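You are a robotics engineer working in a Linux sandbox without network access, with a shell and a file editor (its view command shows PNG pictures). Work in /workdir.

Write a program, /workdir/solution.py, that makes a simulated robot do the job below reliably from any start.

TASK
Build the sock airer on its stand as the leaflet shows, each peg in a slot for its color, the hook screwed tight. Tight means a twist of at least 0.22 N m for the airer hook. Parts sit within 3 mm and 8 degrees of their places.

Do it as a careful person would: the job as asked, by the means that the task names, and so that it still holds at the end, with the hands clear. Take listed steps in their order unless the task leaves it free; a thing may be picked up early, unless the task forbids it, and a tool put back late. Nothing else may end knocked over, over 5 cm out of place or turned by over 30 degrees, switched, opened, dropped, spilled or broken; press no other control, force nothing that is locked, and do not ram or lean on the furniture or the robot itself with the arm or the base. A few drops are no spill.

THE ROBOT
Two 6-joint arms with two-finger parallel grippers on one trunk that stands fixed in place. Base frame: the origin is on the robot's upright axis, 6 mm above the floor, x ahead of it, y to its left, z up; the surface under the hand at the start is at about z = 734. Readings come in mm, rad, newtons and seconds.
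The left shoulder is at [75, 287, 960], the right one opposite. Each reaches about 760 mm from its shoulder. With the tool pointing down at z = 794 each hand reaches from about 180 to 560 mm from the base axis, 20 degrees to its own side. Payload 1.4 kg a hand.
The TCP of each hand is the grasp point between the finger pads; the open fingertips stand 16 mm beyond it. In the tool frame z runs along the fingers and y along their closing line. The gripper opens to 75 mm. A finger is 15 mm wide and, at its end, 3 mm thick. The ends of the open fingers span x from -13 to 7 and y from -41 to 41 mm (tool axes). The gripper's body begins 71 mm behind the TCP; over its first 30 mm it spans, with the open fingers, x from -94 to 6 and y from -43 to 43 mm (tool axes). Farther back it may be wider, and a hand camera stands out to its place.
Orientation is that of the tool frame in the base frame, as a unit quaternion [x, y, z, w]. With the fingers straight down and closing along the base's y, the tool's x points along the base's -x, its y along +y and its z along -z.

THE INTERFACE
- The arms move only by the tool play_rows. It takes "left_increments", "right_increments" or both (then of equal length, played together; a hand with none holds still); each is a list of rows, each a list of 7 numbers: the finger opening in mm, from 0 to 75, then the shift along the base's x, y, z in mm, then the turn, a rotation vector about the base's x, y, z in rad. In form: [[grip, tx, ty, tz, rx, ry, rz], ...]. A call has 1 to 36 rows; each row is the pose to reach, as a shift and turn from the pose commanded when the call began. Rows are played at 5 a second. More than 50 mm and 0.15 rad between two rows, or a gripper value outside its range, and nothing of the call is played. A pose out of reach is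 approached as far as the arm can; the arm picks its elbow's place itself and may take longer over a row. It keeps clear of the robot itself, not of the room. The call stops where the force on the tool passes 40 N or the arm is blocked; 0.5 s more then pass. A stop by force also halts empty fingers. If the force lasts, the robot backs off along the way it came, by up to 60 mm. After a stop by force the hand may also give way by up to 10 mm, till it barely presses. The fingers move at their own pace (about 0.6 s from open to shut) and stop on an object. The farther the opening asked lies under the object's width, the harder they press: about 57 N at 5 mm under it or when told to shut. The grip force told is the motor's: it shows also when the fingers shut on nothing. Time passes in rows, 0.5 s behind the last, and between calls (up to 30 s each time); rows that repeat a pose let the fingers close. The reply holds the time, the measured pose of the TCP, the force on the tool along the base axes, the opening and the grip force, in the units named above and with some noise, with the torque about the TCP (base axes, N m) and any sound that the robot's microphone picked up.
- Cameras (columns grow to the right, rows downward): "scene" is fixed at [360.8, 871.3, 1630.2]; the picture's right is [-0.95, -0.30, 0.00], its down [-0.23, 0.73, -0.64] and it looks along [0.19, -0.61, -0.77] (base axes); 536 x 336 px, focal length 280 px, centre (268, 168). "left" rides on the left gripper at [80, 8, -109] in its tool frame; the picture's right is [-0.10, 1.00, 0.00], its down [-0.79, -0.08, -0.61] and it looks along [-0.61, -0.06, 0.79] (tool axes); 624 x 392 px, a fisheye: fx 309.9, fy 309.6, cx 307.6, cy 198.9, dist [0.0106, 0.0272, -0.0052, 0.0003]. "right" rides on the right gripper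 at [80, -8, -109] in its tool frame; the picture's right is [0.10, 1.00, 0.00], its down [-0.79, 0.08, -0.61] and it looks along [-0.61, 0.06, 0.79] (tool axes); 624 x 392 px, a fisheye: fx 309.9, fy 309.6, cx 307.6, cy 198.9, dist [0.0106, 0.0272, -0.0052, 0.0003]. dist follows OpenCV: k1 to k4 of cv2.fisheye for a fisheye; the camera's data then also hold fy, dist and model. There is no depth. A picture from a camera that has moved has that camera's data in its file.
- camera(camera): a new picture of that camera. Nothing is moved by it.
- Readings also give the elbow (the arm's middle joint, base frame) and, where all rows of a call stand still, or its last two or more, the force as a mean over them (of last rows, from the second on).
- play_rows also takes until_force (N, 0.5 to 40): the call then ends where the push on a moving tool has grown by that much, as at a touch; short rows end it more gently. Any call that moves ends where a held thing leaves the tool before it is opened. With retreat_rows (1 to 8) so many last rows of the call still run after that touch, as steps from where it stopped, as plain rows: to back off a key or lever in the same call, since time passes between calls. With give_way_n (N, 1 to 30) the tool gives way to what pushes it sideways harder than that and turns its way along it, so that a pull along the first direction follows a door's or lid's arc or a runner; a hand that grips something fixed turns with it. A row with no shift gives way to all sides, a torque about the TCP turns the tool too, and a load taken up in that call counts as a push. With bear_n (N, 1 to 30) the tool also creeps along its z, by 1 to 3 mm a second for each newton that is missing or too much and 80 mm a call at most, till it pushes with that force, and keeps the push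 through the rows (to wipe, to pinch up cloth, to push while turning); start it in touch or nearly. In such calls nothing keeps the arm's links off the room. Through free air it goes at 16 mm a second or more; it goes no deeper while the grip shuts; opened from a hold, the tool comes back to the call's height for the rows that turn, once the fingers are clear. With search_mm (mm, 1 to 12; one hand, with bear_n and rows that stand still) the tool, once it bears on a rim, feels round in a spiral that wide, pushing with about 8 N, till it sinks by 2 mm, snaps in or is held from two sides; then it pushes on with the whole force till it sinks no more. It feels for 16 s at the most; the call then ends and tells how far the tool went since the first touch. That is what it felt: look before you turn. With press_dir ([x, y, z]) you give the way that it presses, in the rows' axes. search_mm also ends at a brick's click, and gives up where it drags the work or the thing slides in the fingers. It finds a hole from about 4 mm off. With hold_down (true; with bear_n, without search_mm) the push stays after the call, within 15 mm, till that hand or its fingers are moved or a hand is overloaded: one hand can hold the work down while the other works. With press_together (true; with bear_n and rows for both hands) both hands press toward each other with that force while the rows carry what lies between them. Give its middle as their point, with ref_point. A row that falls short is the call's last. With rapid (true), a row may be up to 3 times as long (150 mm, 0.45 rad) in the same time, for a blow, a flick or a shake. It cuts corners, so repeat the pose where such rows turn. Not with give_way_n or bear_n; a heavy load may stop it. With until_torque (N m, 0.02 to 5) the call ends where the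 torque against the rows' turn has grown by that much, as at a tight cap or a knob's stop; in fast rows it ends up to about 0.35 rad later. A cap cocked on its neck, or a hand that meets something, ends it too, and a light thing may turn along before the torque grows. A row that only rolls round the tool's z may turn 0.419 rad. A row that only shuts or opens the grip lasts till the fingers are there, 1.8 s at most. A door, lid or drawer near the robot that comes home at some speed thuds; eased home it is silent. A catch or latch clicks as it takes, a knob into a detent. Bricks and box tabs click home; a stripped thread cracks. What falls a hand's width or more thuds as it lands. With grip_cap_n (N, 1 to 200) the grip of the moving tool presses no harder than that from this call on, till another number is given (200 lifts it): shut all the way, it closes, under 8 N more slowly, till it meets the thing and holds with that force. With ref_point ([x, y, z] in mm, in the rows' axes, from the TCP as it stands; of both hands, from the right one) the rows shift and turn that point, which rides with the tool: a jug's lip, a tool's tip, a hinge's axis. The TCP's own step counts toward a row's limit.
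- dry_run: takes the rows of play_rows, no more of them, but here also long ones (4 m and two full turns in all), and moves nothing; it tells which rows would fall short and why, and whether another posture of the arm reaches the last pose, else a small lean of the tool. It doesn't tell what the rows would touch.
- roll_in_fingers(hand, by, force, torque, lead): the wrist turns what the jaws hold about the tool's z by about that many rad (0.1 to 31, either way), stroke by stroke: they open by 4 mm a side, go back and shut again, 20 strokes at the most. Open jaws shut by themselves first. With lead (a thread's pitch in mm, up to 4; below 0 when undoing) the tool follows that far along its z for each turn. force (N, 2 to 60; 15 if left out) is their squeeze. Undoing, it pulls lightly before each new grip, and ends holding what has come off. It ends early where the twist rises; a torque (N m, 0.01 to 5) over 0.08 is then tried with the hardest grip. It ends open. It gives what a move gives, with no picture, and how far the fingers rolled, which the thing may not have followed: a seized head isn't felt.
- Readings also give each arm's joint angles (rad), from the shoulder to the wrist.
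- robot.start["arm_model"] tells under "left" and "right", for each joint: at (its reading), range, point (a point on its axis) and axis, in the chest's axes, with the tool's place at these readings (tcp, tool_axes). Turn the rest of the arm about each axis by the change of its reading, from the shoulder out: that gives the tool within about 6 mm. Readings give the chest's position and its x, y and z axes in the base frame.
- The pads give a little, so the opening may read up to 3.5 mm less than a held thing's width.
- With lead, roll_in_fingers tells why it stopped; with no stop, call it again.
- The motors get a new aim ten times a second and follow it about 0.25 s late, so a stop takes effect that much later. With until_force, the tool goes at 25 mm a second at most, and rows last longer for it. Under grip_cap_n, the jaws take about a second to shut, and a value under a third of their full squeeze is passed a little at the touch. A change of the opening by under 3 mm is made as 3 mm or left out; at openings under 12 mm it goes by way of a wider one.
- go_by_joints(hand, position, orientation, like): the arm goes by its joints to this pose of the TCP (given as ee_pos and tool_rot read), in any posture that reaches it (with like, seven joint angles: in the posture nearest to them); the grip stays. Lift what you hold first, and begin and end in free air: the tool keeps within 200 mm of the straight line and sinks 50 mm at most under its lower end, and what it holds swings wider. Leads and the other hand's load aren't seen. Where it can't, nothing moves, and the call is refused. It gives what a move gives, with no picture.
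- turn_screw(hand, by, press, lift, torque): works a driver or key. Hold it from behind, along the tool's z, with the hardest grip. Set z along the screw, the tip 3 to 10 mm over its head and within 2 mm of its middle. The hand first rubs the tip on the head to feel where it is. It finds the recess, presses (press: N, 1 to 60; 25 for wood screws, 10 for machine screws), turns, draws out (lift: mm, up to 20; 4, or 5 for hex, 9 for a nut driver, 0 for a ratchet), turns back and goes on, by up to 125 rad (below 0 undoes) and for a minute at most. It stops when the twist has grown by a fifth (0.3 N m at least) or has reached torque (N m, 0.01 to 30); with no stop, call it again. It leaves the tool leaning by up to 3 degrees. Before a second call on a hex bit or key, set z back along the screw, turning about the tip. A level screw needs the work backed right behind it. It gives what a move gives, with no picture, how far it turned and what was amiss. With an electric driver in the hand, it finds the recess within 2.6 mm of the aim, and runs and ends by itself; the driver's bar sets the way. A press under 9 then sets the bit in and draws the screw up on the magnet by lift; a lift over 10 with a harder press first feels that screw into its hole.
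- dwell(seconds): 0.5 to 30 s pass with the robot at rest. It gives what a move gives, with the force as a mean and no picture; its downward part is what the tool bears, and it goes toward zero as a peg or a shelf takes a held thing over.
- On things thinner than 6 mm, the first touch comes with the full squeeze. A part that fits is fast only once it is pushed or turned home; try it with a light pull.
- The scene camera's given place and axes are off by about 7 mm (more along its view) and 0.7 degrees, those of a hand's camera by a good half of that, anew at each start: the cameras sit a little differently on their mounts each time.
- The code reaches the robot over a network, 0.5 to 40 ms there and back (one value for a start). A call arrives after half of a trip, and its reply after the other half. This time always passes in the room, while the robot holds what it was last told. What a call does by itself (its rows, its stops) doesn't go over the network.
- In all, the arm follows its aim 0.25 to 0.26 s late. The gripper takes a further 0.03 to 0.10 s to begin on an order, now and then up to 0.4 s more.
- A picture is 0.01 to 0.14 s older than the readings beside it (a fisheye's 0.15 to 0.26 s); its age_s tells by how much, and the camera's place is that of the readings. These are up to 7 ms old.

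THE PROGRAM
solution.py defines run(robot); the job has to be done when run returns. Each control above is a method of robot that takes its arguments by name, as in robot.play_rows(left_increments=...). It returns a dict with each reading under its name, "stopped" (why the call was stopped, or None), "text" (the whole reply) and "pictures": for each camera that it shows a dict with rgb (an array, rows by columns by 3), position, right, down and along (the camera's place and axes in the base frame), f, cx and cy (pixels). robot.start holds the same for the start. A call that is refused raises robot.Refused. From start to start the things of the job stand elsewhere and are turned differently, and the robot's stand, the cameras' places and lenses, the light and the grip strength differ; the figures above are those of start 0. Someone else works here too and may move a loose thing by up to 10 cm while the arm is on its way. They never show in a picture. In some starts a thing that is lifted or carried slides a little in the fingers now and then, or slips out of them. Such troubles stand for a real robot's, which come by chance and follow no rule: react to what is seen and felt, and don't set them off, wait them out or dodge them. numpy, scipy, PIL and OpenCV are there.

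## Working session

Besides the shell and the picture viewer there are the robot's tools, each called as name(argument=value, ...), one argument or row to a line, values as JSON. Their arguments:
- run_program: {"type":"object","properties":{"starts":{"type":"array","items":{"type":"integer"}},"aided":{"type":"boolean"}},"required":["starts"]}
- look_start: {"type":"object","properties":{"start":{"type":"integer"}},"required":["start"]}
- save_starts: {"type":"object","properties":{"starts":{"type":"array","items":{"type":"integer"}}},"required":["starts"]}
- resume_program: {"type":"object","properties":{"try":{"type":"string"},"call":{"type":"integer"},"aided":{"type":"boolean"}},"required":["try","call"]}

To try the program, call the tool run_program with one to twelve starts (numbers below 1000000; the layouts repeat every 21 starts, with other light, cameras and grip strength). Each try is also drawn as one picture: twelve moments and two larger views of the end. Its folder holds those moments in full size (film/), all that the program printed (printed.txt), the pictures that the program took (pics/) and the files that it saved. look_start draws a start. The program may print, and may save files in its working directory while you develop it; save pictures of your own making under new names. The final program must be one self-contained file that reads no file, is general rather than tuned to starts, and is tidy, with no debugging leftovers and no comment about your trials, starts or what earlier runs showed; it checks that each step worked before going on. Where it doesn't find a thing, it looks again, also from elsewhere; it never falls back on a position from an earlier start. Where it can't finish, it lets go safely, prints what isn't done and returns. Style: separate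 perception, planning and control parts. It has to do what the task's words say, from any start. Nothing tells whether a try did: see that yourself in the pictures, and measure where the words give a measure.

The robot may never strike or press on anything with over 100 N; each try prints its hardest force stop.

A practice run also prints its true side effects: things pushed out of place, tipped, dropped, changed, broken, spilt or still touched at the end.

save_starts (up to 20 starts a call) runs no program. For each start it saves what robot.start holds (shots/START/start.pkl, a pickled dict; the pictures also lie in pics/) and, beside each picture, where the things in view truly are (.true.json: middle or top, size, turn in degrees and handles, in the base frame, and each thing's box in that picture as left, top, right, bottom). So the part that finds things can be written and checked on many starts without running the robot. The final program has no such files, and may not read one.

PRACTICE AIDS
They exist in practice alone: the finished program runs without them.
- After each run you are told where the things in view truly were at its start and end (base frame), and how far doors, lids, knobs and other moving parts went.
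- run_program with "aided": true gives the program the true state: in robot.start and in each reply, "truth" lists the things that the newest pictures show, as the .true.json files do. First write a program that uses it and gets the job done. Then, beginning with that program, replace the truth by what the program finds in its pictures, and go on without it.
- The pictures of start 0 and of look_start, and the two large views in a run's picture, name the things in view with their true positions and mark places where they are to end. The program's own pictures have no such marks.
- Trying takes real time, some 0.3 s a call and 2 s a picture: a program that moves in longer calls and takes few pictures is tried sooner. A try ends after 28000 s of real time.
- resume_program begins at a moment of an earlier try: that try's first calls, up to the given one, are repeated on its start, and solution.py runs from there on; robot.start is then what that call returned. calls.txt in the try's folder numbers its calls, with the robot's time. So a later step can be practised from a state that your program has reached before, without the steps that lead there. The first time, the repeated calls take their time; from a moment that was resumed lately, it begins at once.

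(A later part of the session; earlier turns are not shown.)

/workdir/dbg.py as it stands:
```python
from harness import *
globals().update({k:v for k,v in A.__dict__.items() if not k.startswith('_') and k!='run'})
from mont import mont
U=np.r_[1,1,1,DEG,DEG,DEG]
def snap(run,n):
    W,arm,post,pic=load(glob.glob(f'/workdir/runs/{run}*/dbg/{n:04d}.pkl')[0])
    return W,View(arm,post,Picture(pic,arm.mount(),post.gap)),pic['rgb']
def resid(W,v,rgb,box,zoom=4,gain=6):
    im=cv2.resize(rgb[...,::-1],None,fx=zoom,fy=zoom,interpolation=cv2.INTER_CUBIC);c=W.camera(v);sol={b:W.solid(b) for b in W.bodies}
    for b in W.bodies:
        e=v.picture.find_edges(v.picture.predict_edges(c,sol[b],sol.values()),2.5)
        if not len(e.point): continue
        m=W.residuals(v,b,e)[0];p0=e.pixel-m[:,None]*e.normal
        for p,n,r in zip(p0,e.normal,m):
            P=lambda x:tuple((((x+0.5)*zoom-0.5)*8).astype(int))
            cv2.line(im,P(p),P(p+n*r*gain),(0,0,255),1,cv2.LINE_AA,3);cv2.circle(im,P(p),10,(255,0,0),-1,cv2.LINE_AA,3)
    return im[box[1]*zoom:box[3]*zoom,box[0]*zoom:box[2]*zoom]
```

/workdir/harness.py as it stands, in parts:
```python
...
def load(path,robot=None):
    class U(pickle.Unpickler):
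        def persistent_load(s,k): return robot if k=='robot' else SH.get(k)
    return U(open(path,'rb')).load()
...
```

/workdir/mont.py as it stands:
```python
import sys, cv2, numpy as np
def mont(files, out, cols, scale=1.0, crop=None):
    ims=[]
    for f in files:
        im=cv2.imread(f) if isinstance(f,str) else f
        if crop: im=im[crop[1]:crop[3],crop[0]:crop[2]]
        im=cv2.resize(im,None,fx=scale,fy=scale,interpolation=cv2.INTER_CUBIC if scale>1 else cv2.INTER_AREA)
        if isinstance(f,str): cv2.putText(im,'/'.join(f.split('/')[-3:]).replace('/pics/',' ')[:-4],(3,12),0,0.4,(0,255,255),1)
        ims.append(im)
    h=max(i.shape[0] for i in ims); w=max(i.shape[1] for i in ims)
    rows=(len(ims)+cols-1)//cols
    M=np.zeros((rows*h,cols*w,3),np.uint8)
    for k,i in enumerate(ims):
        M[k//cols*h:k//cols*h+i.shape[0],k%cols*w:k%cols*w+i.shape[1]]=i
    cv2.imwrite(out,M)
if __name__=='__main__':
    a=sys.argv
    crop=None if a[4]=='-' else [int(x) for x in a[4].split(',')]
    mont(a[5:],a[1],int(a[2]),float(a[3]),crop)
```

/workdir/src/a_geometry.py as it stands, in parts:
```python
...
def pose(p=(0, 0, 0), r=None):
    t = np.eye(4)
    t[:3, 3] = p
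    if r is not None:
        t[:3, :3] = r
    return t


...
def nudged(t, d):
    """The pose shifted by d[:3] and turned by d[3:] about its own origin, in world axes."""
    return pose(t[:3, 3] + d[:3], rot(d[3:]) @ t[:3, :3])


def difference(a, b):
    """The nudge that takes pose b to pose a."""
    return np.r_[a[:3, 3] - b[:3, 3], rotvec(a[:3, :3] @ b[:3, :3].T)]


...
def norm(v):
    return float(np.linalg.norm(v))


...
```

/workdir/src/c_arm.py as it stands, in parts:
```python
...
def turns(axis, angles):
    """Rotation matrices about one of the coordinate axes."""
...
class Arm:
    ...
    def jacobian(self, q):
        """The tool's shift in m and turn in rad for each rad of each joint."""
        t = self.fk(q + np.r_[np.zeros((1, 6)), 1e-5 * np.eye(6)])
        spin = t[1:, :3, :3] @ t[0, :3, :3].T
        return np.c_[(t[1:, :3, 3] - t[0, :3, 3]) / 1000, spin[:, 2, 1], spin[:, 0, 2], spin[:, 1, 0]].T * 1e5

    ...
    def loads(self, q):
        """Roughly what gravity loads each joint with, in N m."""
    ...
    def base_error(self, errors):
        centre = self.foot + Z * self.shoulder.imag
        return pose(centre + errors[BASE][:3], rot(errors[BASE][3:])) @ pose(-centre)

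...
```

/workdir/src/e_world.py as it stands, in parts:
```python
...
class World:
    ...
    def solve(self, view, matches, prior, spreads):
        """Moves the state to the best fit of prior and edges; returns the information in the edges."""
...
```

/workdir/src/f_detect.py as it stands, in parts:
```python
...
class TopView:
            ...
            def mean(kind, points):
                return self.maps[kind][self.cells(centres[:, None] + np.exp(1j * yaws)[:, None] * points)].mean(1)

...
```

```bash
cd /workdir && cat > t24.py <<'E'
from dbg import *
J,_=load('runs/019_start1/ck_survey.pkl');W=J.world
D=pickle.load(open('v/id1.pkl','rb'))
for side in ('right','left'):
  arm=W.arms[side];print(side)
  for s,q,way,c,m,read,m0 in sorted([d for d in D if d[0]==side],key=lambda d:d[1][2])[::1 if side=='right' else 3]:
    t=c@inv(m);r=arm.fk(q);F=rot(Z*-arm.sign*q[0]);d=difference(t,r)
    w=difference(t@pose(arm.to_wrist*arm.mirror[0,:3]),r@pose(arm.to_wrist*arm.mirror[0,:3]))
    print(np.round(q*10).astype(int),way.round().astype(int),'tcp',d[:3]@F,d[3:]@F/DEG,'wr',w[:3]@F,'fk %.1f'%norm(difference(read,r)[:3]))
E
python t24.py | sed 's/  */ /g;s/\[ /[/g'
```

```text
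right
[5 10 4 14 13 9] [1 -1 -1 1 1 1] tcp [7.9 -2.9 -2. ] [-0.6 -3.9 1.2] wr [-0.4 -1.8 -2.4] fk 0.2
[9 13 5 9 12 10] [-1 1 -1 -1 -1 1] tcp [5.2 2.9 0. ] [-1.3 -4. 1.2] wr [-1.5 4.5 -1.8] fk 0.1
[7 11 5 11 11 5] [1 1 -1 -1 1 0] tcp [6.8 -1.4 -1.1] [-0.9 -4.2 1. ] wr [-1.7 0.4 -1.5] fk 0.1
[9 9 5 13 18 -10] [1 1 -1 1 1 0] tcp [6.8 9.1 3.1] [-0.8 -2.5 1.7] wr [-2. 10. 0.] fk 0.1
[9 12 5 5 17 15] [1 1 -1 0 0 1] tcp [1.3 5.9 5.6] [-2. -2.8 1. ] wr [-3.3 7. -0.5] fk 0.3
[8 12 5 12 13 0] [-1 1 -1 0 -1 1] tcp [7.3 4.7 -3.5] [-0.7 -3.8 1.7] wr [-2.4 6.9 -2.5] fk 0.2
[0 12 6 13 8 19] [-1 1 -1 1 -1 1] tcp [1.1 -3.5 -2.1] [-0.1 -4.9 0.9] wr [-4.4 -3.8 -3.8] fk 0.2
[2 13 6 8 10 -10] [-1 1 -1 -1 -1 0] tcp [5.7 -4.6 0.7] [-1. -4.1 1. ] wr [-4.3 -2.9 -2.4] fk 0.2
[8 11 6 14 22 -2] [0 0 1 1 0 -1] tcp [3. 8.8 -2.9] [0.1 -2.2 1.4] wr [-4.8 9.5 -1.6] fk 0.1
[10 11 6 8 20 -9] [1 1 -1 -1 1 0] tcp [2.9 12.4 6.3] [-1.3 -2.2 1.6] wr [-4.7 13.5 1.6] fk 0.1
[8 10 6 14 13 -16] [1 0 -1 1 1 0] tcp [7.4 6.9 0.7] [-0.6 -4. 1.7] wr [-4.4 8. -1.1] fk 0.1
[9 11 7 7 14 -13] [1 1 -1 1 1 -1] tcp [3.5 10.1 7.6] [-1.4 -3.2 1.6] wr [-4.8 10.7 1.3] fk 0.2
[5 11 7 13 11 8] [-1 1 -1 1 -1 1] tcp [2.1 2.9 -2.8] [-0.3 -4.5 1.6] wr [-5.6 4.1 -1.1] fk 0.2
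[3 11 7 10 8 16] [1 1 -1 -1 -1 1] tcp [-0.9 -1.5 0.8] [-0.6 -4.9 0.8] wr [-6. -1.1 -0.9] fk 0.2
[4 9 7 14 16 3] [1 1 -1 1 1 -1] tcp [2.8 1.8 -1. ] [-0.1 -3.5 1.7] wr [-7.3 2.6 -0.2] fk 0.1
[4 11 7 12 10 12] [-1 1 -1 1 0 1] tcp [-0.5 2.9 -1.5] [-0.2 -4.8 1.5] wr [-6.8 3.4 -1. ] fk 0.1
[8 10 7 10 16 2] [1 0 0 -1 1 1] tcp [2.8 11.4 2.7] [-0.9 -3.3 1.9] wr [-6.8 13.2 1.2] fk 0.1
[9 11 7 7 12 9] [1 -1 1 -1 1 1] tcp [0.2 12.5 3.4] [-1.6 -4.2 1.4] wr [-6.9 14.8 1.8] fk 0.2
[9 12 7 6 10 -4] [1 0 0 -1 -1 -1] tcp [2.6 9.5 3.6] [-1.5 -4.4 1.3] wr [-6.9 12. 1.1] fk 0.1
[8 9 8 11 17 7] [1 1 -1 1 0 0] tcp [1.4 11.5 2.6] [-0.7 -3.3 1.9] wr [-7.9 12.8 1.3] fk 0.1
[6 10 8 13 19 -2] [0 0 -1 0 1 0] tcp [1.5 8.1 -0. ] [-0.1 -2.7 1.8] wr [-8. 8.8 0.6] fk 0.1
[2 10 9 10 9 -8] [-1 1 -1 0 -1 0] tcp [0.5 2.2 -0.2] [-0.5 -4.9 1.6] wr [-9.9 3.4 0.1] fk 0.1
[7 9 9 13 14 -2] [1 -1 1 1 -1 -1] tcp [3.1 9.4 -1.4] [-0.4 -4. 2.1] wr [-7.8 11.7 0.8] fk 0.3
[9 8 11 10 19 14] [1 -1 1 1 0 -1] tcp [3.4 13.5 2.8] [-0.7 -2.9 1.9] wr [-5.7 14.2 0.6] fk 0.2
[5 6 11 11 18 -15] [-1 1 -1 1 1 -1] tcp [-0.5 11.4 6. ] [-0.7 -3.1 2.1] wr [-11.4 11.7 2.6] fk 0.2
[5 7 12 9 13 1] [0 -1 1 1 1 0] tcp [-0.9 7.6 4.2] [-0.9 -4.3 2. ] wr [-11.1 9.2 3.2] fk 0.2
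[4 7 13 10 10 -2] [-1 0 1 -1 -1 -1] tcp [-0.9 7.3 -0.4] [-0.4 -4.8 2. ] wr [-10.9 9.1 2.1] fk 0.0
[7 8 13 5 15 16] [0 0 1 -1 -1 1] tcp [-2.4 14.2 7.3] [-1.7 -3.9 1.9] wr [-9.3 15. 2.9] fk 0.2
[3 8 13 8 10 4] [-1 0 0 -1 -1 -1] tcp [1.5 10.9 -3.4] [-0.4 -5.3 2.1] wr [-6.7 12.2 -1.9] fk 0.1
[4 5 13 10 19 -9] [1 1 -1 1 0 1] tcp [-1.3 7.6 4.6] [-0.6 -3.1 1.7] wr [-11.7 8.5 2.5] fk 0.2
[8 7 13 7 13 11] [1 0 1 -1 1 1] tcp [0.5 11.2 3.9] [-1.1 -4.2 1.8] wr [-7.7 12.7 2.5] fk 0.1
[4 6 14 11 17 16] [-1 -1 1 -1 1 1] tcp [-1.7 9.1 3.1] [-0.1 -3.7 2.3] wr [-11.8 8.9 2.2] fk 0.2
[2 5 14 12 14 2] [-1 -1 1 1 1 1] tcp [-1.5 4.9 -0.7] [0.1 -4.2 2.2] wr [-12.2 6.1 2.2] fk 0.1
[7 5 15 8 12 -1] [0 0 -1 1 1 0] tcp [1.6 9.1 3.6] [-0.9 -4.3 1.8] wr [-9. 11.1 3.3] fk 0.3
[2 4 17 7 12 -2] [0 -1 1 1 0 0] tcp [-2. 4. 3.8] [-0.6 -4.5 2.1] wr [-12.8 5.3 3.8] fk 0.1
[4 2 18 7 11 -2] [-1 -1 1 -1 -1 -1] tcp [-2. 5.9 6.8] [-1. -4.7 1.9] wr [-12.5 7.3 4.7] fk 0.4
[9 5 18 0 15 -5] [1 -1 1 0 1 -1] tcp [1.6 11.5 10.3] [-1.8 -3.3 1.5] wr [-6.7 13.4 4.1] fk 0.1
[5 4 18 6 19 -18] [0 0 1 -1 1 -1] tcp [-0.9 9.9 8.1] [-0.9 -3.2 1.8] wr [-11.1 9.9 3.1] fk 0.2
[4 1 19 7 15 -19] [-1 -1 1 -1 -1 -1] tcp [-1.6 10.1 12. ] [-1.3 -3.9 1.8] wr [-12. 10. 4.5] fk 0.1
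[4 1 19 12 16 13] [-1 -1 1 -1 -1 0] tcp [-1.1 9.2 1.1] [0.1 -4.2 2.2] wr [-11.6 9.4 2.3] fk 0.1
[7 4 19 2 15 -9] [-1 -1 0 -1 1 -1] tcp [1.8 11. 8.7] [-1.3 -3.6 2. ] wr [-8.8 12.2 4.1] fk 0.2
[3 2 20 7 10 -10] [1 -1 1 -1 1 -1] tcp [0.4 4.8 4.3] [-0.7 -5. 1.6] wr [-11.6 6.3 3.7] fk 0.1
[3 0 21 5 12 0] [0 -1 1 -1 1 -1] tcp [-3.2 4.5 7.1] [-1. -4.6 1.9] wr [-13.7 5.9 5. ] fk 0.1
[6 5 22 -2 10 4] [-1 0 0 -1 -1 1] tcp [-3.9 9.9 6.7] [-1.5 -5. 1.5] wr [-11.6 11.7 4.8] fk 0.2
[9 3 22 2 22 -17] [1 -1 1 0 1 -1] tcp [1.4 13.6 8.6] [-0.9 -2.3 1.4] wr [-5.3 13.7 4.1] fk 0.2
left
[0 11 4 14 17 -7] [-1 1 -1 1 -1 0] tcp [-1.9 -2.8 -0.2] [1.8 1.5 -1.5] wr [0.7 -7.8 -1.9] fk 0.1
[-3 12 5 13 11 -1] [1 1 1 1 1 -1] tcp [-1.6 -1.7 -3.4] [1.8 1. -1.4] wr [3. -7.1 -1.6] fk 0.1
[6 9 6 14 19 -4] [1 -1 -1 1 1 -1] tcp [-0.9 2.2 0.1] [2.4 1.9 -1. ] wr [3.1 -4.1 -2.6] fk 0.2
[-4 8 7 13 13 17] [-1 1 -1 1 -1 0] tcp [-2.9 -5. -6. ] [1.6 0.9 -1.3] wr [1.3 -7.5 -2.6] fk 0.2
[-2 11 7 14 9 7] [-1 1 1 1 -1 0] tcp [-1.1 -3.4 -4.3] [1.3 0.6 -2.1] wr [4.5 -7.5 -1.9] fk 0.1
[2 10 9 12 17 -16] [1 0 1 -1 1 1] tcp [0.9 -0.8 0.6] [1.8 1.2 -1.8] wr [2. -5.8 -1.8] fk 0.1
[5 7 11 11 18 10] [1 -1 1 -1 -1 0] tcp [-2.3 2.5 -1. ] [2. 1.7 -1.5] wr [2.5 -3.3 -1. ] fk 0.1
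[3 4 14 10 22 -5] [-1 0 1 0 0 0] tcp [0.6 -1.6 3.1] [2.1 1.8 -1.2] wr [2.4 -6.4 -1.1] fk 0.1
[1 4 16 6 21 -7] [1 1 1 -1 1 -1] tcp [-0.4 -0.3 1.4] [1.8 1.9 -0.5] wr [3. -3.9 -0.8] fk 0.1
[5 5 16 11 14 -2] [-1 -1 1 -1 -1 1] tcp [0.5 3.3 -0.6] [2.3 1.1 -2.1] wr [4.4 -5.2 -0.6] fk 0.2
[0 6 18 4 9 4] [1 -1 1 0 -1 -1] tcp [0.3 0.3 -5. ] [2. 0.6 -1. ] wr [3.6 -4.2 -1. ] fk 0.3
[4 4 18 6 22 2] [1 0 1 -1 1 1] tcp [-0.7 2.7 2.7] [2. 1.9 -1.1] wr [2.5 -2.6 -0.9] fk 0.1
[4 1 20 8 22 2] [1 0 1 -1 1 -1] tcp [-0.9 2.7 3.2] [1.9 1.7 -0.9] wr [1.9 -2.1 -0.2] fk 0.2
[4 3 21 9 22 18] [0 -1 1 1 1 1] tcp [0.8 1.8 2.4] [1.4 1.4 -1.7] wr [2.5 -2.3 0.5] fk 0.1
```

```bash
cd /workdir && cat > t25.py <<'E'
from dbg import *
from scipy.optimize import least_squares
J,_=load('runs/019_start1/ck_survey.pkl');W=J.world
D=pickle.load(open(sys.argv[1] if len(sys.argv)>1 else 'v/id1.pkl','rb'))
TERMS=dict(base=U*[10,10,10,1,1,1],off=np.ones(6)*5*DEG,sag=np.array([0,.2,.3,.5,.5,.3])*DEG,back=np.ones(6)*.2*DEG,mount=U*[2,2,2,.3,.3,.3],gain=np.ones(6)*2*DEG,sq=np.ones(6)*2*DEG,link=np.ones(6)*8,wrot=np.ones(3)*4*DEG,trot=np.ones(3)*4*DEG,play=np.array([0,0,0,.2,.2,.2])*DEG)
def model(arm,p,q,way,m):
    g=lambda k:p.get(k,0*TERMS[k])
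    l0=arm.links.copy();arm.links=l0+g('link')[:3]+1j*g('link')[3:]*[0,0,0];L=arm.loads(q)
    qq=q+g('off')+g('sag')*L-g('back')*way+g('gain')*(q-[.4,.8,1.2,.9,1.57,0])+g('sq')*(q-[.4,.8,1.2,.9,1.57,0])**2+g('play')*np.tanh(L/.05)
    t=arm.base_error(np.r_[g('base'),np.zeros(36)])@arm.fk(qq);arm.links=l0
    t[:,:3,:3]=rot(g('wrot'))@t[:,:3,:3]@rot(g('trot'))
    return t@nudged(m,g('mount'))
def fit(side,use,show=False):
    arm=W.arms[side];d=[x for x in D if x[0]==side];q,way,c=(np.array([x[k] for x in d]) for k in (1,2,3));m=d[0][4]
    sig=np.concatenate([TERMS[k] for k in use]);cut=np.cumsum([len(TERMS[k]) for k in use])[:-1]
    P=lambda x:dict(zip(use,np.split(x*sig,cut)))
    def res(x):
        t=model(arm,P(x),q,way,m);return np.c_[c[:,:3,3]-t[:,:3,3],Rotation.from_matrix(c[:,:3,:3]@t[:,:3,:3].transpose(0,2,1)).as_rotvec()/DEG]
    r=least_squares(lambda x:np.r_[(res(x)/[.7,.7,.7,.13,.13,.13]).ravel(),x],np.zeros(len(sig)),loss='soft_l1',f_scale=2)
    e=res(r.x);print(side,use,'cost %.0f'%r.cost,'rms',np.sqrt((e**2).mean(0)).round(2).tolist())
    if show:
        for k,v in P(r.x).items(): print('    ',k,(v/(U if k in('base','mount') else 1 if k=='link' else DEG)).round(2).tolist())
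    return q,way,e
if __name__=='__main__':
  B=['base','off','sag','back','mount']
  for side in ('right','left'):
    fit(side,B,True);fit(side,B[1:])
    for x in (['gain'],['link'],['wrot'],['trot'],['play'],['gain','sq'],['wrot','trot']): fit(side,B+x,side=='right' and x in(['gain'],))
    fit(side,B[1:]+['gain']);fit(side,B[1:]+['gain','sq'],side=='right')
E
python t25.py
```

```text
right ['base', 'off', 'sag', 'back', 'mount'] cost 476 rms [3.76, 1.77, 0.99, 0.14, 0.2, 0.24]
     base [-16.58, 3.82, -0.27, 0.0, -0.0, -0.0]
     off [-0.39, -1.26, 1.16, -4.02, -0.07, -2.45]
     sag [-0.0, 0.11, -0.13, 0.39, 0.23, 0.18]
     back [0.09, -0.01, 0.01, 0.02, 0.04, -0.05]
     mount [-0.25, 0.25, -2.37, 0.0, 0.0, 0.0]
right ['off', 'sag', 'back', 'mount'] cost 1109 rms [3.45, 5.03, 2.21, 0.39, 0.43, 0.35]
right ['base', 'off', 'sag', 'back', 'mount', 'gain'] cost 461 rms [3.66, 1.77, 0.91, 0.14, 0.18, 0.24]
     base [-16.3, 4.12, 0.09, -0.0, -0.0, -0.0]
     off [-0.45, 1.05, 0.3, -4.05, -0.08, -2.47]
     sag [0.0, -0.11, 0.07, 0.13, -0.02, 0.19]
     back [0.13, 0.01, -0.0, -0.01, 0.04, -0.04]
     mount [-0.2, 0.24, -2.18, 0.0, 0.0, 0.0]
     gain [0.22, 1.37, -0.12, -0.29, -0.13, 0.0]
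right ['base', 'off', 'sag', 'back', 'mount', 'link'] cost 469 rms [3.64, 1.82, 0.91, 0.14, 0.18, 0.24]
right ['base', 'off', 'sag', 'back', 'mount', 'wrot'] cost 455 rms [3.76, 1.67, 0.99, 0.12, 0.17, 0.24]
right ['base', 'off', 'sag', 'back', 'mount', 'trot'] cost 463 rms [3.74, 1.81, 0.97, 0.12, 0.18, 0.22]
right ['base', 'off', 'sag', 'back', 'mount', 'play'] cost 473 rms [3.76, 1.77, 0.98, 0.14, 0.19, 0.24]
right ['base', 'off', 'sag', 'back', 'mount', 'gain', 'sq'] cost 453 rms [3.65, 1.72, 0.92, 0.14, 0.18, 0.24]
right ['base', 'off', 'sag', 'back', 'mount', 'wrot', 'trot'] cost 433 rms [3.73, 1.69, 0.98, 0.08, 0.15, 0.22]
right ['off', 'sag', 'back', 'mount', 'gain'] cost 1064 rms [3.11, 4.64, 2.27, 0.36, 0.46, 0.36]
right ['off', 'sag', 'back', 'mount', 'gain', 'sq'] cost 1030 rms [3.0, 4.25, 2.29, 0.36, 0.45, 0.39]
     off [0.93, -2.14, 4.81, -5.72, 0.53, -1.19]
     sag [-0.0, -0.06, 0.08, -0.89, -0.72, 0.18]
     back [0.06, -0.01, -0.06, -0.19, 0.04, 0.05]
     mount [0.31, 0.29, -2.78, -0.0, 0.0, 0.0]
     gain [1.56, 1.05, -0.96, -1.49, -0.58, -0.04]
     sq [-2.87, 0.15, 0.2, -0.34, -0.63, -0.1]
left ['base', 'off', 'sag', 'back', 'mount'] cost 204 rms [0.64, 0.58, 0.89, 0.32, 0.21, 0.13]
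     base [3.93, -0.27, -2.37, -0.0, -0.0, 0.0]
     off [0.7, -0.31, -0.37, 1.33, 1.81, -1.18]
     sag [0.0, 0.03, 0.02, 0.51, -0.48, 0.13]
     back [0.14, 0.03, -0.0, -0.0, 0.12, 0.03]
     mount [-0.6, -0.28, -0.95, 0.0, 0.0, 0.0]
left ['off', 'sag', 'back', 'mount'] cost 294 rms [1.39, 1.16, 0.98, 0.34, 0.22, 0.14]
left ['base', 'off', 'sag', 'back', 'mount', 'gain'] cost 201 rms [0.62, 0.58, 0.87, 0.31, 0.21, 0.12]
left ['base', 'off', 'sag', 'back', 'mount', 'link'] cost 204 rms [0.63, 0.58, 0.89, 0.32, 0.21, 0.13]
left ['base', 'off', 'sag', 'back', 'mount', 'wrot'] cost 155 rms [0.63, 0.59, 1.02, 0.19, 0.19, 0.13]
left ['base', 'off', 'sag', 'back', 'mount', 'trot'] cost 171 rms [0.65, 0.59, 0.89, 0.29, 0.16, 0.08]
left ['base', 'off', 'sag', 'back', 'mount', 'play'] cost 198 rms [0.59, 0.58, 0.89, 0.33, 0.2, 0.11]
left ['base', 'off', 'sag', 'back', 'mount', 'gain', 'sq'] cost 196 rms [0.6, 0.56, 0.83, 0.31, 0.21, 0.12]
left ['base', 'off', 'sag', 'back', 'mount', 'wrot', 'trot'] cost 102 rms [0.64, 0.6, 1.03, 0.12, 0.12, 0.06]
left ['off', 'sag', 'back', 'mount', 'gain'] cost 261 rms [1.04, 0.82, 0.98, 0.33, 0.23, 0.17]
left ['off', 'sag', 'back', 'mount', 'gain', 'sq'] cost 256 rms [1.02, 0.81, 0.98, 0.32, 0.23, 0.16]
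```

```bash
cd /workdir && cat > t26.py <<'E'
from dbg import *
from scipy.optimize import least_squares
J,_=load('runs/019_start1/ck_survey.pkl');W=J.world
D=pickle.load(open(sys.argv[1] if len(sys.argv)>1 else 'v/id1.pkl','rb'))
TERMS=dict(base=U*[10,10,10,1,1,1],off=np.ones(6)*5*DEG,sag=np.array([0,.2,.3,.5,.5,.3])*DEG,back=np.ones(6)*.2*DEG,mount=U*[2,2,2,.3,.3,.3],wrot=np.ones(3)*4*DEG,trot=np.ones(3)*4*DEG,play=np.array([0,0,0,.2,.2,.2])*DEG,
 c=np.ones(3)*15,cr=np.ones(3)*4*DEG,alpha=np.ones(1),lam=np.ones(2)*2,ct=np.ones(3)*15,ctr=np.ones(3)*4*DEG,ca=np.ones(3)*15,car=np.ones(3)*4*DEG)
def model(arm,p,q,way,m,Jc,L):
    g=lambda k:p.get(k,0*TERMS[k])
    dq=g('off')+g('sag')*L-g('back')*way+g('play')*np.tanh(L/.05)
    R=arm.fk(q)[:,:3,:3];F=turns(2,-arm.sign*q[:,0])
    want=np.c_[(g('c')+R@g('ct')+F@g('ca'))/1000-g('alpha')*(Jc@dq[...,None])[:,:3,0],g('cr')+R@g('ctr')+F@g('car')]
    lam,w=np.exp(g('lam'))*(0.03,0.3);S=np.r_[1,1,1,w,w,w];Jw=Jc*S[:,None]
    dq=dq+(Jw.transpose(0,2,1)@np.linalg.solve(Jw@Jw.transpose(0,2,1)+lam**2*np.eye(6),(want*S)[...,None]))[...,0]
    t=arm.base_error(np.r_[g('base'),np.zeros(36)])@arm.fk(q+dq)
    t[:,:3,:3]=rot(g('wrot'))@t[:,:3,:3]@rot(g('trot'))
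    return t@nudged(m,g('mount'))
def fit(side,use,show=False):
    arm=W.arms[side];d=[x for x in D if x[0]==side];q,way,c=(np.array([x[k] for x in d]) for k in (1,2,3));m=d[0][4];Jc=np.array([arm.jacobian(x) for x in q]);L=arm.loads(q)
    sig=np.concatenate([TERMS[k] for k in use]);cut=np.cumsum([len(TERMS[k]) for k in use])[:-1]
    P=lambda x:dict(zip(use,np.split(x*sig,cut)))
    def res(x):
        t=model(arm,P(x),q,way,m,Jc,L);return np.c_[c[:,:3,3]-t[:,:3,3],Rotation.from_matrix(c[:,:3,:3]@t[:,:3,:3].transpose(0,2,1)).as_rotvec()/DEG]
    r=least_squares(lambda x:np.r_[(res(x)/[.7,.7,.7,.13,.13,.13]).ravel(),x],np.zeros(len(sig))+.01,loss='soft_l1',f_scale=2)
    e=res(r.x);print(side,use,'cost %.0f'%r.cost,'rms',np.sqrt((e**2).mean(0)).round(2).tolist())
    if show: print('    ',*[k+str((v/(U if k in('base','mount') else 1 if k in('c','ct','ca','alpha','lam') else DEG)).round(2).tolist()) for k,v in P(r.x).items()])
    return q,way,e
if __name__=='__main__':
  B=['off','sag','back','mount']
  for side in ('right','left'):
    fit(side,B+['base'],True)
    for x in (['c','lam'],['alpha','lam'],['c','alpha','lam'],['c','cr','lam'],['c','cr','ct','ctr','ca','car','alpha','lam','base']): fit(side,B+x,True)
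E
python t26.py
```

```text
right ['off', 'sag', 'back', 'mount', 'base'] cost 449 rms [3.76, 1.83, 1.0, 0.09, 0.16, 0.22]
     off[-0.29, -0.85, 1.22, -4.0, -0.08, -2.3] sag[-0.0, 0.11, -0.14, 0.3, 0.64, 0.16] back[0.1, -0.01, 0.02, 0.04, 0.04, -0.06] mount[-0.26, 0.22, -2.2, -0.15, 0.09, -0.02] base[-16.18, 3.21, -0.68, 0.17, -0.46, -0.01]
right ['off', 'sag', 'back', 'mount', 'c', 'lam'] cost 460 rms [2.4, 2.45, 1.42, 0.14, 0.19, 0.23]
     off[-0.36, -1.19, 0.43, -3.49, 0.08, -2.44] sag[0.0, 0.12, -0.13, 0.36, 0.33, 0.19] back[0.14, -0.0, 0.03, 0.05, 0.04, -0.05] mount[-0.1, 0.35, -2.43, -0.13, 0.06, -0.03] c[-18.5, 2.65, -2.45] lam[0.15, 2.71]
right ['off', 'sag', 'back', 'mount', 'alpha', 'lam'] cost 1055 rms [3.31, 4.86, 2.09, 0.38, 0.44, 0.32]
     off[1.1, -4.9, 6.13, -6.02, 0.69, -1.15] sag[0.0, 0.22, -0.27, 0.44, 0.37, 0.1] back[0.03, -0.01, -0.05, -0.08, -0.01, 0.03] mount[0.34, 0.14, -3.2, -0.35, -0.05, -0.02] alpha[0.14] lam[-2.33, 0.49]
right ['off', 'sag', 'back', 'mount', 'c', 'alpha', 'lam'] cost 459 rms [2.4, 2.44, 1.43, 0.14, 0.19, 0.23]
     off[-0.36, -1.04, 0.53, -3.59, 0.08, -2.44] sag[-0.0, 0.12, -0.16, 0.39, 0.33, 0.18] back[0.14, 0.0, 0.03, 0.05, 0.04, -0.06] mount[-0.13, 0.26, -2.39, -0.13, 0.07, -0.02] c[-18.06, 2.66, -1.56] alpha[0.06] lam[0.15, 2.67]
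right ['off', 'sag', 'back', 'mount', 'c', 'cr', 'lam'] cost 421 rms [2.44, 2.38, 1.46, 0.1, 0.15, 0.22]
     off[-0.64, -0.44, 0.51, -3.31, -0.06, -2.15] sag[0.0, 0.09, -0.17, 0.39, 0.6, 0.15] back[0.14, 0.01, 0.05, 0.02, 0.04, -0.06] mount[-0.17, -0.01, -2.06, -0.16, 0.09, -0.01] c[-19.45, 4.33, 0.83] cr[0.13, -0.62, 0.52] lam[0.17, 2.66]
right ['off', 'sag', 'back', 'mount', 'c', 'cr', 'ct', 'ctr', 'ca', 'car', 'alpha', 'lam', 'base'] cost 358 rms [2.75, 1.76, 1.07, 0.1, 0.13, 0.22]
     off[-1.17, -0.29, -0.12, -4.08, -0.1, -2.33] sag[0.0, 0.07, -0.02, 0.27, 0.6, 0.09] back[0.09, 0.05, 0.09, 0.01, 0.04, -0.07] mount[1.66, 0.11, 0.88, -0.0, -0.5, -0.02] c[-13.2, 6.95, 4.6] cr[0.32, -1.4, 0.55] ct[-1.32, -0.97, -1.68] ctr[-0.14, 0.61, 0.2] ca[-4.18, 4.0, 4.6] car[-0.05, 0.71, 0.55] alpha[0.01] lam[1.06, 2.77] base[-7.3, -0.89, -2.02, -0.19, 0.8, -0.05]
left ['off', 'sag', 'back', 'mount', 'base'] cost 71 rms [0.73, 0.5, 0.52, 0.1, 0.11, 0.06]
     off[0.67, 0.31, -0.41, 1.32, 1.69, -1.15] sag[0.0, 0.05, 0.05, 0.45, 0.62, 0.06] back[0.15, 0.04, 0.0, 0.01, 0.04, 0.03] mount[-0.54, -0.24, -0.73, -0.1, 0.26, 0.01] base[4.31, -0.19, -3.05, -0.18, -1.01, -0.03]
left ['off', 'sag', 'back', 'mount', 'c', 'lam'] cost 170 rms [0.54, 0.58, 0.91, 0.3, 0.16, 0.08]
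     off[0.7, -0.44, -0.28, 1.11, 1.74, -1.18] sag[-0.0, 0.04, 0.05, 0.48, -0.41, -0.05] back[0.14, 0.03, 0.0, -0.0, 0.18, 0.03] mount[-0.62, -0.18, -1.06, -0.13, 0.21, 0.01] c[4.22, -0.25, -1.91] lam[-1.71, 0.13]
left ['off', 'sag', 'back', 'mount', 'alpha', 'lam'] cost 249 rms [1.21, 1.21, 1.01, 0.3, 0.16, 0.1]
     off[0.66, 0.51, -1.69, 1.32, 1.75, -1.23] sag[-0.0, 0.01, 0.14, 0.43, -0.46, -0.08] back[0.2, 0.01, 0.01, -0.01, 0.2, 0.05] mount[-0.86, 0.37, 0.54, -0.12, 0.22, -0.01] alpha[0.2] lam[-2.03, 0.37]
left ['off', 'sag', 'back', 'mount', 'c', 'alpha', 'lam'] cost 169 rms [0.54, 0.58, 0.91, 0.3, 0.16, 0.08]
     off[0.71, -0.5, -0.29, 1.12, 1.75, -1.18] sag[0.0, 0.04, 0.05, 0.48, -0.42, -0.04] back[0.15, 0.03, 0.0, 0.0, 0.18, 0.03] mount[-0.62, -0.1, -1.02, -0.13, 0.21, 0.01] c[4.14, -0.27, -1.96] alpha[0.05] lam[-1.53, 0.12]
left ['off', 'sag', 'back', 'mount', 'c', 'cr', 'lam'] cost 103 rms [0.56, 0.63, 1.05, 0.12, 0.12, 0.07]
     off[0.67, -0.17, -0.16, 1.74, 1.71, -1.09] sag[0.0, 0.04, -0.01, 0.56, 0.39, 0.02] back[0.13, 0.05, -0.0, -0.01, 0.06, 0.02] mount[-0.69, -0.03, -1.19, -0.09, 0.27, 0.0] c[6.08, -0.84, -0.48] cr[-0.1, -0.81, -0.11] lam[-1.88, 0.62]
left ['off', 'sag', 'back', 'mount', 'c', 'cr', 'ct', 'ctr', 'ca', 'car', 'alpha', 'lam', 'base'] cost 60 rms [0.53, 0.48, 0.52, 0.09, 0.1, 0.06]
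     off[0.71, 0.44, -0.34, 1.15, 1.73, -0.95] sag[-0.0, 0.05, 0.08, 0.44, 0.64, 0.01] back[0.15, 0.05, -0.01, -0.0, 0.03, 0.03] mount[-1.77, -1.31, -0.46, -0.01, 0.07, 0.06] c[2.1, 3.38, 1.87] cr[0.07, 0.08, -0.02] ct[1.58, 1.69, -0.32] ctr[-0.08, 0.19, 0.08] ca[0.03, 0.09, 1.87] car[-0.06, -0.18, -0.02] alpha[0.03] lam[-0.55, 0.68] base[2.73, -3.59, -6.15, -0.19, -1.12, -0.03]
```

```bash
cd /workdir && cat > t27.py <<'E'
import t26
from t26 import *
TERMS['cap']=np.ones(1)
def make(kind):
  def model(arm,p,q,way,m,Jc,L):
    g=lambda k:p.get(k,0*TERMS[k])
    dq=g('off')+g('sag')*L-g('back')*way+g('play')*np.tanh(L/.05)
    R=arm.fk(q)[:,:3,:3];F=turns(2,-arm.sign*q[:,0])
    want=np.c_[(g('c')+R@g('ct')+F@g('ca'))/1000-g('alpha')*(Jc@dq[...,None])[:,:3,0],g('cr')+R@g('ctr')+F@g('car')]
    cap=np.exp(g('cap'))*6*DEG
    if kind=='ik':
        t=arm.fk(q);t[:,:3,3]+=1000*want[:,:3];t[:,:3,:3]=Rotation.from_rotvec(want[:,3:]).as_matrix()@t[:,:3,:3];d=arm.ik(t)-q
    else: d=np.linalg.solve(Jc,want[...,None])[...,0]
    size=np.linalg.norm(d,axis=1) if kind=='norm' else np.abs(d).max(1)
    s=np.minimum(1,cap/size) if kind!='soft' else np.tanh(size/cap)*cap/size
    t=arm.base_error(np.r_[g('base'),np.zeros(36)])@arm.fk(q+dq+s[:,None]*d)
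    model.s=s
    return t@nudged(m,g('mount'))
  return model
B=['off','sag','back','mount']
for kind in ('max','norm','soft','ik'):
    t26.model=make(kind);print(kind)
    for x in (['c','cap'],['c','cap','base']): q,way,e=fit('right',B+x,True)
E
python t27.py
```

```text
max
right ['off', 'sag', 'back', 'mount', 'c', 'cap'] cost 207 rms [1.0, 1.3, 0.86, 0.14, 0.17, 0.23]
     off[-0.27, -0.68, 0.19, -3.91, 0.1, -2.37] sag[0.0, 0.08, -0.03, 0.33, 0.35, 0.18] back[0.12, 0.05, 0.08, 0.02, 0.04, -0.07] mount[0.06, -0.08, -0.86, -0.11, 0.08, -0.0] c[-18.84, 3.18, 1.97] cap[19.69]
right ['off', 'sag', 'back', 'mount', 'c', 'cap', 'base'] cost 179 rms [1.02, 1.31, 0.86, 0.09, 0.15, 0.21]
     off[-0.23, 0.03, 0.28, -3.9, -0.08, -2.25] sag[-0.0, 0.07, -0.05, 0.26, 0.67, 0.15] back[0.13, 0.05, 0.09, 0.03, 0.04, -0.07] mount[-0.02, -0.1, -0.62, -0.14, 0.1, -0.0] c[-18.46, 2.9, 2.53] cap[17.35] base[-0.29, -0.28, -0.61, 0.15, -0.6, -0.01]
norm
right ['off', 'sag', 'back', 'mount', 'c', 'cap'] cost 208 rms [1.02, 1.29, 0.86, 0.14, 0.17, 0.23]
     off[-0.28, -0.72, 0.22, -3.93, 0.09, -2.38] sag[0.0, 0.09, -0.03, 0.34, 0.35, 0.11] back[0.11, 0.05, 0.07, 0.03, 0.04, -0.07] mount[0.04, -0.07, -0.8, -0.11, 0.08, -0.0] c[-18.78, 3.23, 2.04] cap[32.54]
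right ['off', 'sag', 'back', 'mount', 'c', 'cap', 'base'] cost 181 rms [1.04, 1.31, 0.86, 0.09, 0.15, 0.21]
     off[-0.23, -0.01, 0.34, -3.95, -0.08, -2.25] sag[-0.0, 0.07, -0.05, 0.27, 0.66, 0.14] back[0.13, 0.04, 0.09, 0.03, 0.04, -0.07] mount[-0.02, -0.12, -0.54, -0.14, 0.1, -0.0] c[-18.95, 3.0, 2.5] cap[33.13] base[0.34, -0.31, -0.37, 0.15, -0.59, -0.01]
soft
right ['off', 'sag', 'back', 'mount', 'c', 'cap'] cost 248 rms [1.47, 1.3, 0.88, 0.14, 0.18, 0.23]
     off[-0.31, -0.57, 0.0, -3.95, 0.09, -2.39] sag[0.0, 0.08, 0.01, 0.3, 0.37, 0.22] back[0.09, 0.04, 0.05, 0.01, 0.04, -0.07] mount[0.1, 0.13, -1.03, -0.11, 0.08, -0.02] c[-20.7, 3.79, 2.47] cap[28.14]
right ['off', 'sag', 'back', 'mount', 'c', 'cap', 'base'] cost 209 rms [1.41, 1.24, 0.86, 0.1, 0.15, 0.21]
     off[-0.2, -0.04, 0.19, -3.82, -0.09, -2.19] sag[0.0, 0.06, -0.02, 0.24, 0.68, 0.16] back[0.11, 0.02, 0.05, 0.01, 0.04, -0.08] mount[0.08, 0.1, -0.49, -0.15, 0.1, -0.01] c[-23.27, 5.22, 4.69] cap[36.36] base[3.66, -2.01, -2.69, 0.12, -0.65, -0.01]
ik
right ['off', 'sag', 'back', 'mount', 'c', 'cap'] cost 241 rms [1.21, 1.45, 0.9, 0.15, 0.17, 0.23]
     off[-0.35, -0.52, -0.05, -3.91, 0.07, -2.45] sag[0.0, 0.08, 0.0, 0.27, 0.31, 0.18] back[0.12, 0.09, 0.15, 0.04, 0.04, -0.05] mount[0.06, -0.17, -0.85, -0.11, 0.07, -0.0] c[-19.84, 2.45, 1.82] cap[16.48]
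right ['off', 'sag', 'back', 'mount', 'c', 'cap', 'base'] cost 210 rms [1.62, 1.24, 0.84, 0.09, 0.14, 0.21]
     off[-0.23, -0.14, 0.1, -3.81, -0.12, -2.22] sag[-0.0, 0.07, 0.0, 0.21, 0.61, 0.16] back[0.13, 0.07, 0.12, 0.03, 0.04, -0.07] mount[0.1, -0.09, -0.4, -0.14, 0.09, -0.0] c[-14.61, 4.01, 3.99] cap[-19.71] base[-3.85, -1.97, -2.91, 0.1, -0.59, -0.01]
```

```bash
cd /workdir && cat > t28.py <<'E'
exec(open('t27.py').read().split("for kind in")[0])
t26.model=make('max');TERMS['base']=U*[1,1,1,1,1,1];TERMS['play']=np.array([0,0,0,.3,.3,.3])*DEG
for side in ('left','right'):
  for x in (['c','cap','base','play'],['c','cap','base','play','alpha','ca','ct','cr','ctr','car'],['c','cap','base','play']): q,way,e=fit(side,B+x,True)
L=W.arms[side].loads(q)
for k in np.argsort(-np.abs(e[:,5]))[:22]:
    F=rot(Z*q[k,0]);print((q[k]*10).round().astype(int),way[k].round().astype(int),(L[k,3:]*10).round().astype(int),e[k,:3]@F,(e[k,3:]@F*10).round().astype(int))
E
python t28.py | sed 's/  */ /g;s/\[ /[/g'
```

```text
left ['off', 'sag', 'back', 'mount', 'c', 'cap', 'base', 'play'] cost 59 rms [0.54, 0.52, 0.5, 0.09, 0.1, 0.06]
 off[0.68, 0.34, -0.21, 1.16, 1.68, -1.16] sag[-0.0, 0.05, 0.05, 0.28, 0.21, 0.01] back[0.14, 0.04, -0.02, 0.0, 0.03, 0.03] mount[-0.58, -0.17, -0.84, -0.1, 0.25, 0.01] c[4.53, 0.04, -2.58] cap[29.71] base[0.18, -0.25, 0.03, -0.18, -1.07, -0.03] play[0.0, -0.0, -0.0, 0.09, 0.13, 0.04]
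left ['off', 'sag', 'back', 'mount', 'c', 'cap', 'base', 'play', 'alpha', 'ca', 'ct', 'cr', 'ctr', 'car'] cost 57 rms [0.52, 0.51, 0.51, 0.08, 0.1, 0.06]
 off[0.7, 0.5, -0.3, 1.2, 1.72, -1.68] sag[-0.0, 0.05, 0.05, 0.28, 0.25, 0.01] back[0.15, 0.04, -0.02, -0.0, 0.03, 0.03] mount[-1.09, -0.7, 0.02, -0.01, 0.05, 0.04] c[4.38, -0.07, -1.16] cap[28.24] base[0.44, -0.26, 0.01, -0.19, -1.09, -0.02] play[0.0, -0.0, -0.0, 0.09, 0.12, 0.03] alpha[0.03] ca[-0.24, 0.09, -1.16] ct[0.88, 0.4, -0.7] cr[0.08, 0.0, -0.02] ctr[-0.09, 0.2, -0.6] car[-0.08, -0.12, -0.02]
left ['off', 'sag', 'back', 'mount', 'c', 'cap', 'base', 'play'] cost 59 rms [0.54, 0.52, 0.5, 0.09, 0.1, 0.06]
 off[0.68, 0.34, -0.21, 1.16, 1.68, -1.16] sag[-0.0, 0.05, 0.05, 0.28, 0.21, 0.01] back[0.14, 0.04, -0.02, 0.0, 0.03, 0.03] mount[-0.58, -0.17, -0.84, -0.1, 0.25, 0.01] c[4.53, 0.04, -2.58] cap[29.71] base[0.18, -0.25, 0.03, -0.18, -1.07, -0.03] play[0.0, -0.0, -0.0, 0.09, 0.13, 0.04]
right ['off', 'sag', 'back', 'mount', 'c', 'cap', 'base', 'play'] cost 176 rms [1.02, 1.31, 0.86, 0.08, 0.15, 0.21]
 off[-0.25, 0.03, 0.32, -3.93, -0.08, -2.26] sag[-0.0, 0.07, -0.05, 0.24, 0.23, 0.0] back[0.13, 0.04, 0.09, 0.03, 0.04, -0.09] mount[0.01, -0.1, -0.53, -0.15, 0.09, -0.0] c[-18.61, 2.91, 2.5] cap[18.1] base[-0.23, -0.18, -0.24, 0.15, -0.57, -0.01] play[0.0, 0.0, -0.0, 0.03, 0.12, 0.09]
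right ['off', 'sag', 'back', 'mount', 'c', 'cap', 'base', 'play', 'alpha', 'ca', 'ct', 'cr', 'ctr', 'car'] cost 92 rms [0.83, 0.97, 0.83, 0.06, 0.1, 0.08]
 off[-3.87, 0.07, 0.78, -4.22, -0.15, -1.86] sag[0.0, 0.07, -0.11, 0.38, 0.41, 0.01] back[0.15, 0.04, 0.02, -0.0, 0.04, 0.0] mount[0.49, -0.34, -0.28, -0.06, 0.19, 0.01] c[-15.92, 1.69, 1.76] cap[12.58] base[-2.18, 0.51, 0.18, 0.18, -0.43, 3.01] play[-0.0, 0.0, -0.0, -0.0, 0.08, 0.09] alpha[0.17] ca[2.32, 0.43, 1.76] ct[-0.46, -0.09, -0.49] cr[-0.09, -0.18, 0.4] ctr[-0.11, -0.1, -0.33] car[-0.11, -0.07, 0.4]
right ['off', 'sag', 'back', 'mount', 'c', 'cap', 'base', 'play'] cost 176 rms [1.02, 1.31, 0.86, 0.08, 0.15, 0.21]
 off[-0.25, 0.03, 0.32, -3.93, -0.08, -2.26] sag[-0.0, 0.07, -0.05, 0.24, 0.23, 0.0] back[0.13, 0.04, 0.09, 0.03, 0.04, -0.09] mount[0.01, -0.1, -0.53, -0.15, 0.09, -0.0] c[-18.61, 2.91, 2.5] cap[18.1] base[-0.23, -0.18, -0.24, 0.15, -0.57, -0.01] play[0.0, 0.0, -0.0, 0.03, 0.12, 0.09]
[7 11 5 11 11 5] [1 1 -1 -1 1 0] [5 3 0] [0.1 -0.6 0.1] [2 2 -6]
[2 13 6 8 10 -10] [-1 1 -1 -1 -1 0] [6 2 0] [-2. -3.3 -2. ] [0 2 -6]
[5 10 4 14 13 9] [1 -1 -1 1 1 1] [3 2 0] [0.4 -1.3 -0.1] [1 2 -4]
[0 12 6 13 8 19] [-1 1 -1 1 -1 1] [1 5 0] [-0.6 -3.4 -1.4] [1 1 -4]
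[9 13 5 9 12 10] [-1 1 -1 -1 -1 1] [7 2 0] [0.6 -0.1 0.1] [2 1 -3]
[7 8 13 5 15 16] [0 0 1 -1 -1 1] [8 1 0] [-1.2 2.1 -0.6] [-3 -1 3]
[4 9 7 14 16 3] [1 1 -1 1 1 -1] [2 0 0] [-1. 0.3 0. ] [1 0 -3]
[2 4 17 7 12 -2] [0 -1 1 1 0 0] [3 2 0] [0.2 0.3 0.4] [0 1 3]
[3 8 13 8 10 4] [-1 0 0 -1 -1 -1] [2 4 0] [6.2 4.5 -4.2] [0 -3 3]
[8 12 5 12 13 0] [-1 1 -1 0 -1 1] [2 2 0] [-0.3 0.2 -0.5] [0 0 -3]
[6 5 22 -2 10 4] [-1 0 0 -1 -1 1] [8 3 0] [-0.2 -0.2 -0.7] [-2 -1 2]
[5 7 12 9 13 1] [0 -1 1 1 1 0] [5 2 0] [0.1 0.1 0.6] [0 0 2]
[4 6 14 11 17 16] [-1 -1 1 -1 1 1] [1 0 0] [0. 0.6 0.1] [-1 -1 2]
[5 11 7 13 11 8] [-1 1 -1 1 -1 1] [1 3 0] [-0.5 -0.4 0.4] [0 1 -2]
[10 11 6 8 20 -9] [1 1 -1 -1 1 0] [8 -2 0] [1.2 -0.5 1. ] [0 -1 2]
[3 11 7 10 8 16] [1 1 -1 -1 -1 1] [5 4 0] [-0.1 -1.5 -0.2] [1 1 -2]
[2 5 14 12 14 2] [-1 -1 1 1 1 1] [-1 1 0] [0.3 0.2 0.6] [-1 0 2]
[8 10 7 10 16 2] [1 0 0 -1 1 1] [5 0 0] [0.1 0.3 0.7] [0 -1 2]
[9 11 7 7 14 -13] [1 1 -1 1 1 -1] [9 0 0] [1.5 -0.8 0.2] [3 1 1]
[8 11 6 14 22 -2] [0 0 1 1 0 -1] [0 -4 0] [-0.5 0. -0.6] [1 -1 -1]
[4 5 13 10 19 -9] [1 1 -1 1 0 1] [4 -2 0] [0.4 0.8 -0.1] [-2 -2 1]
[9 5 18 0 15 -5] [1 -1 1 0 1 -1] [10 0 0] [-0.3 -0.3 -0.5] [0 1 1]
```

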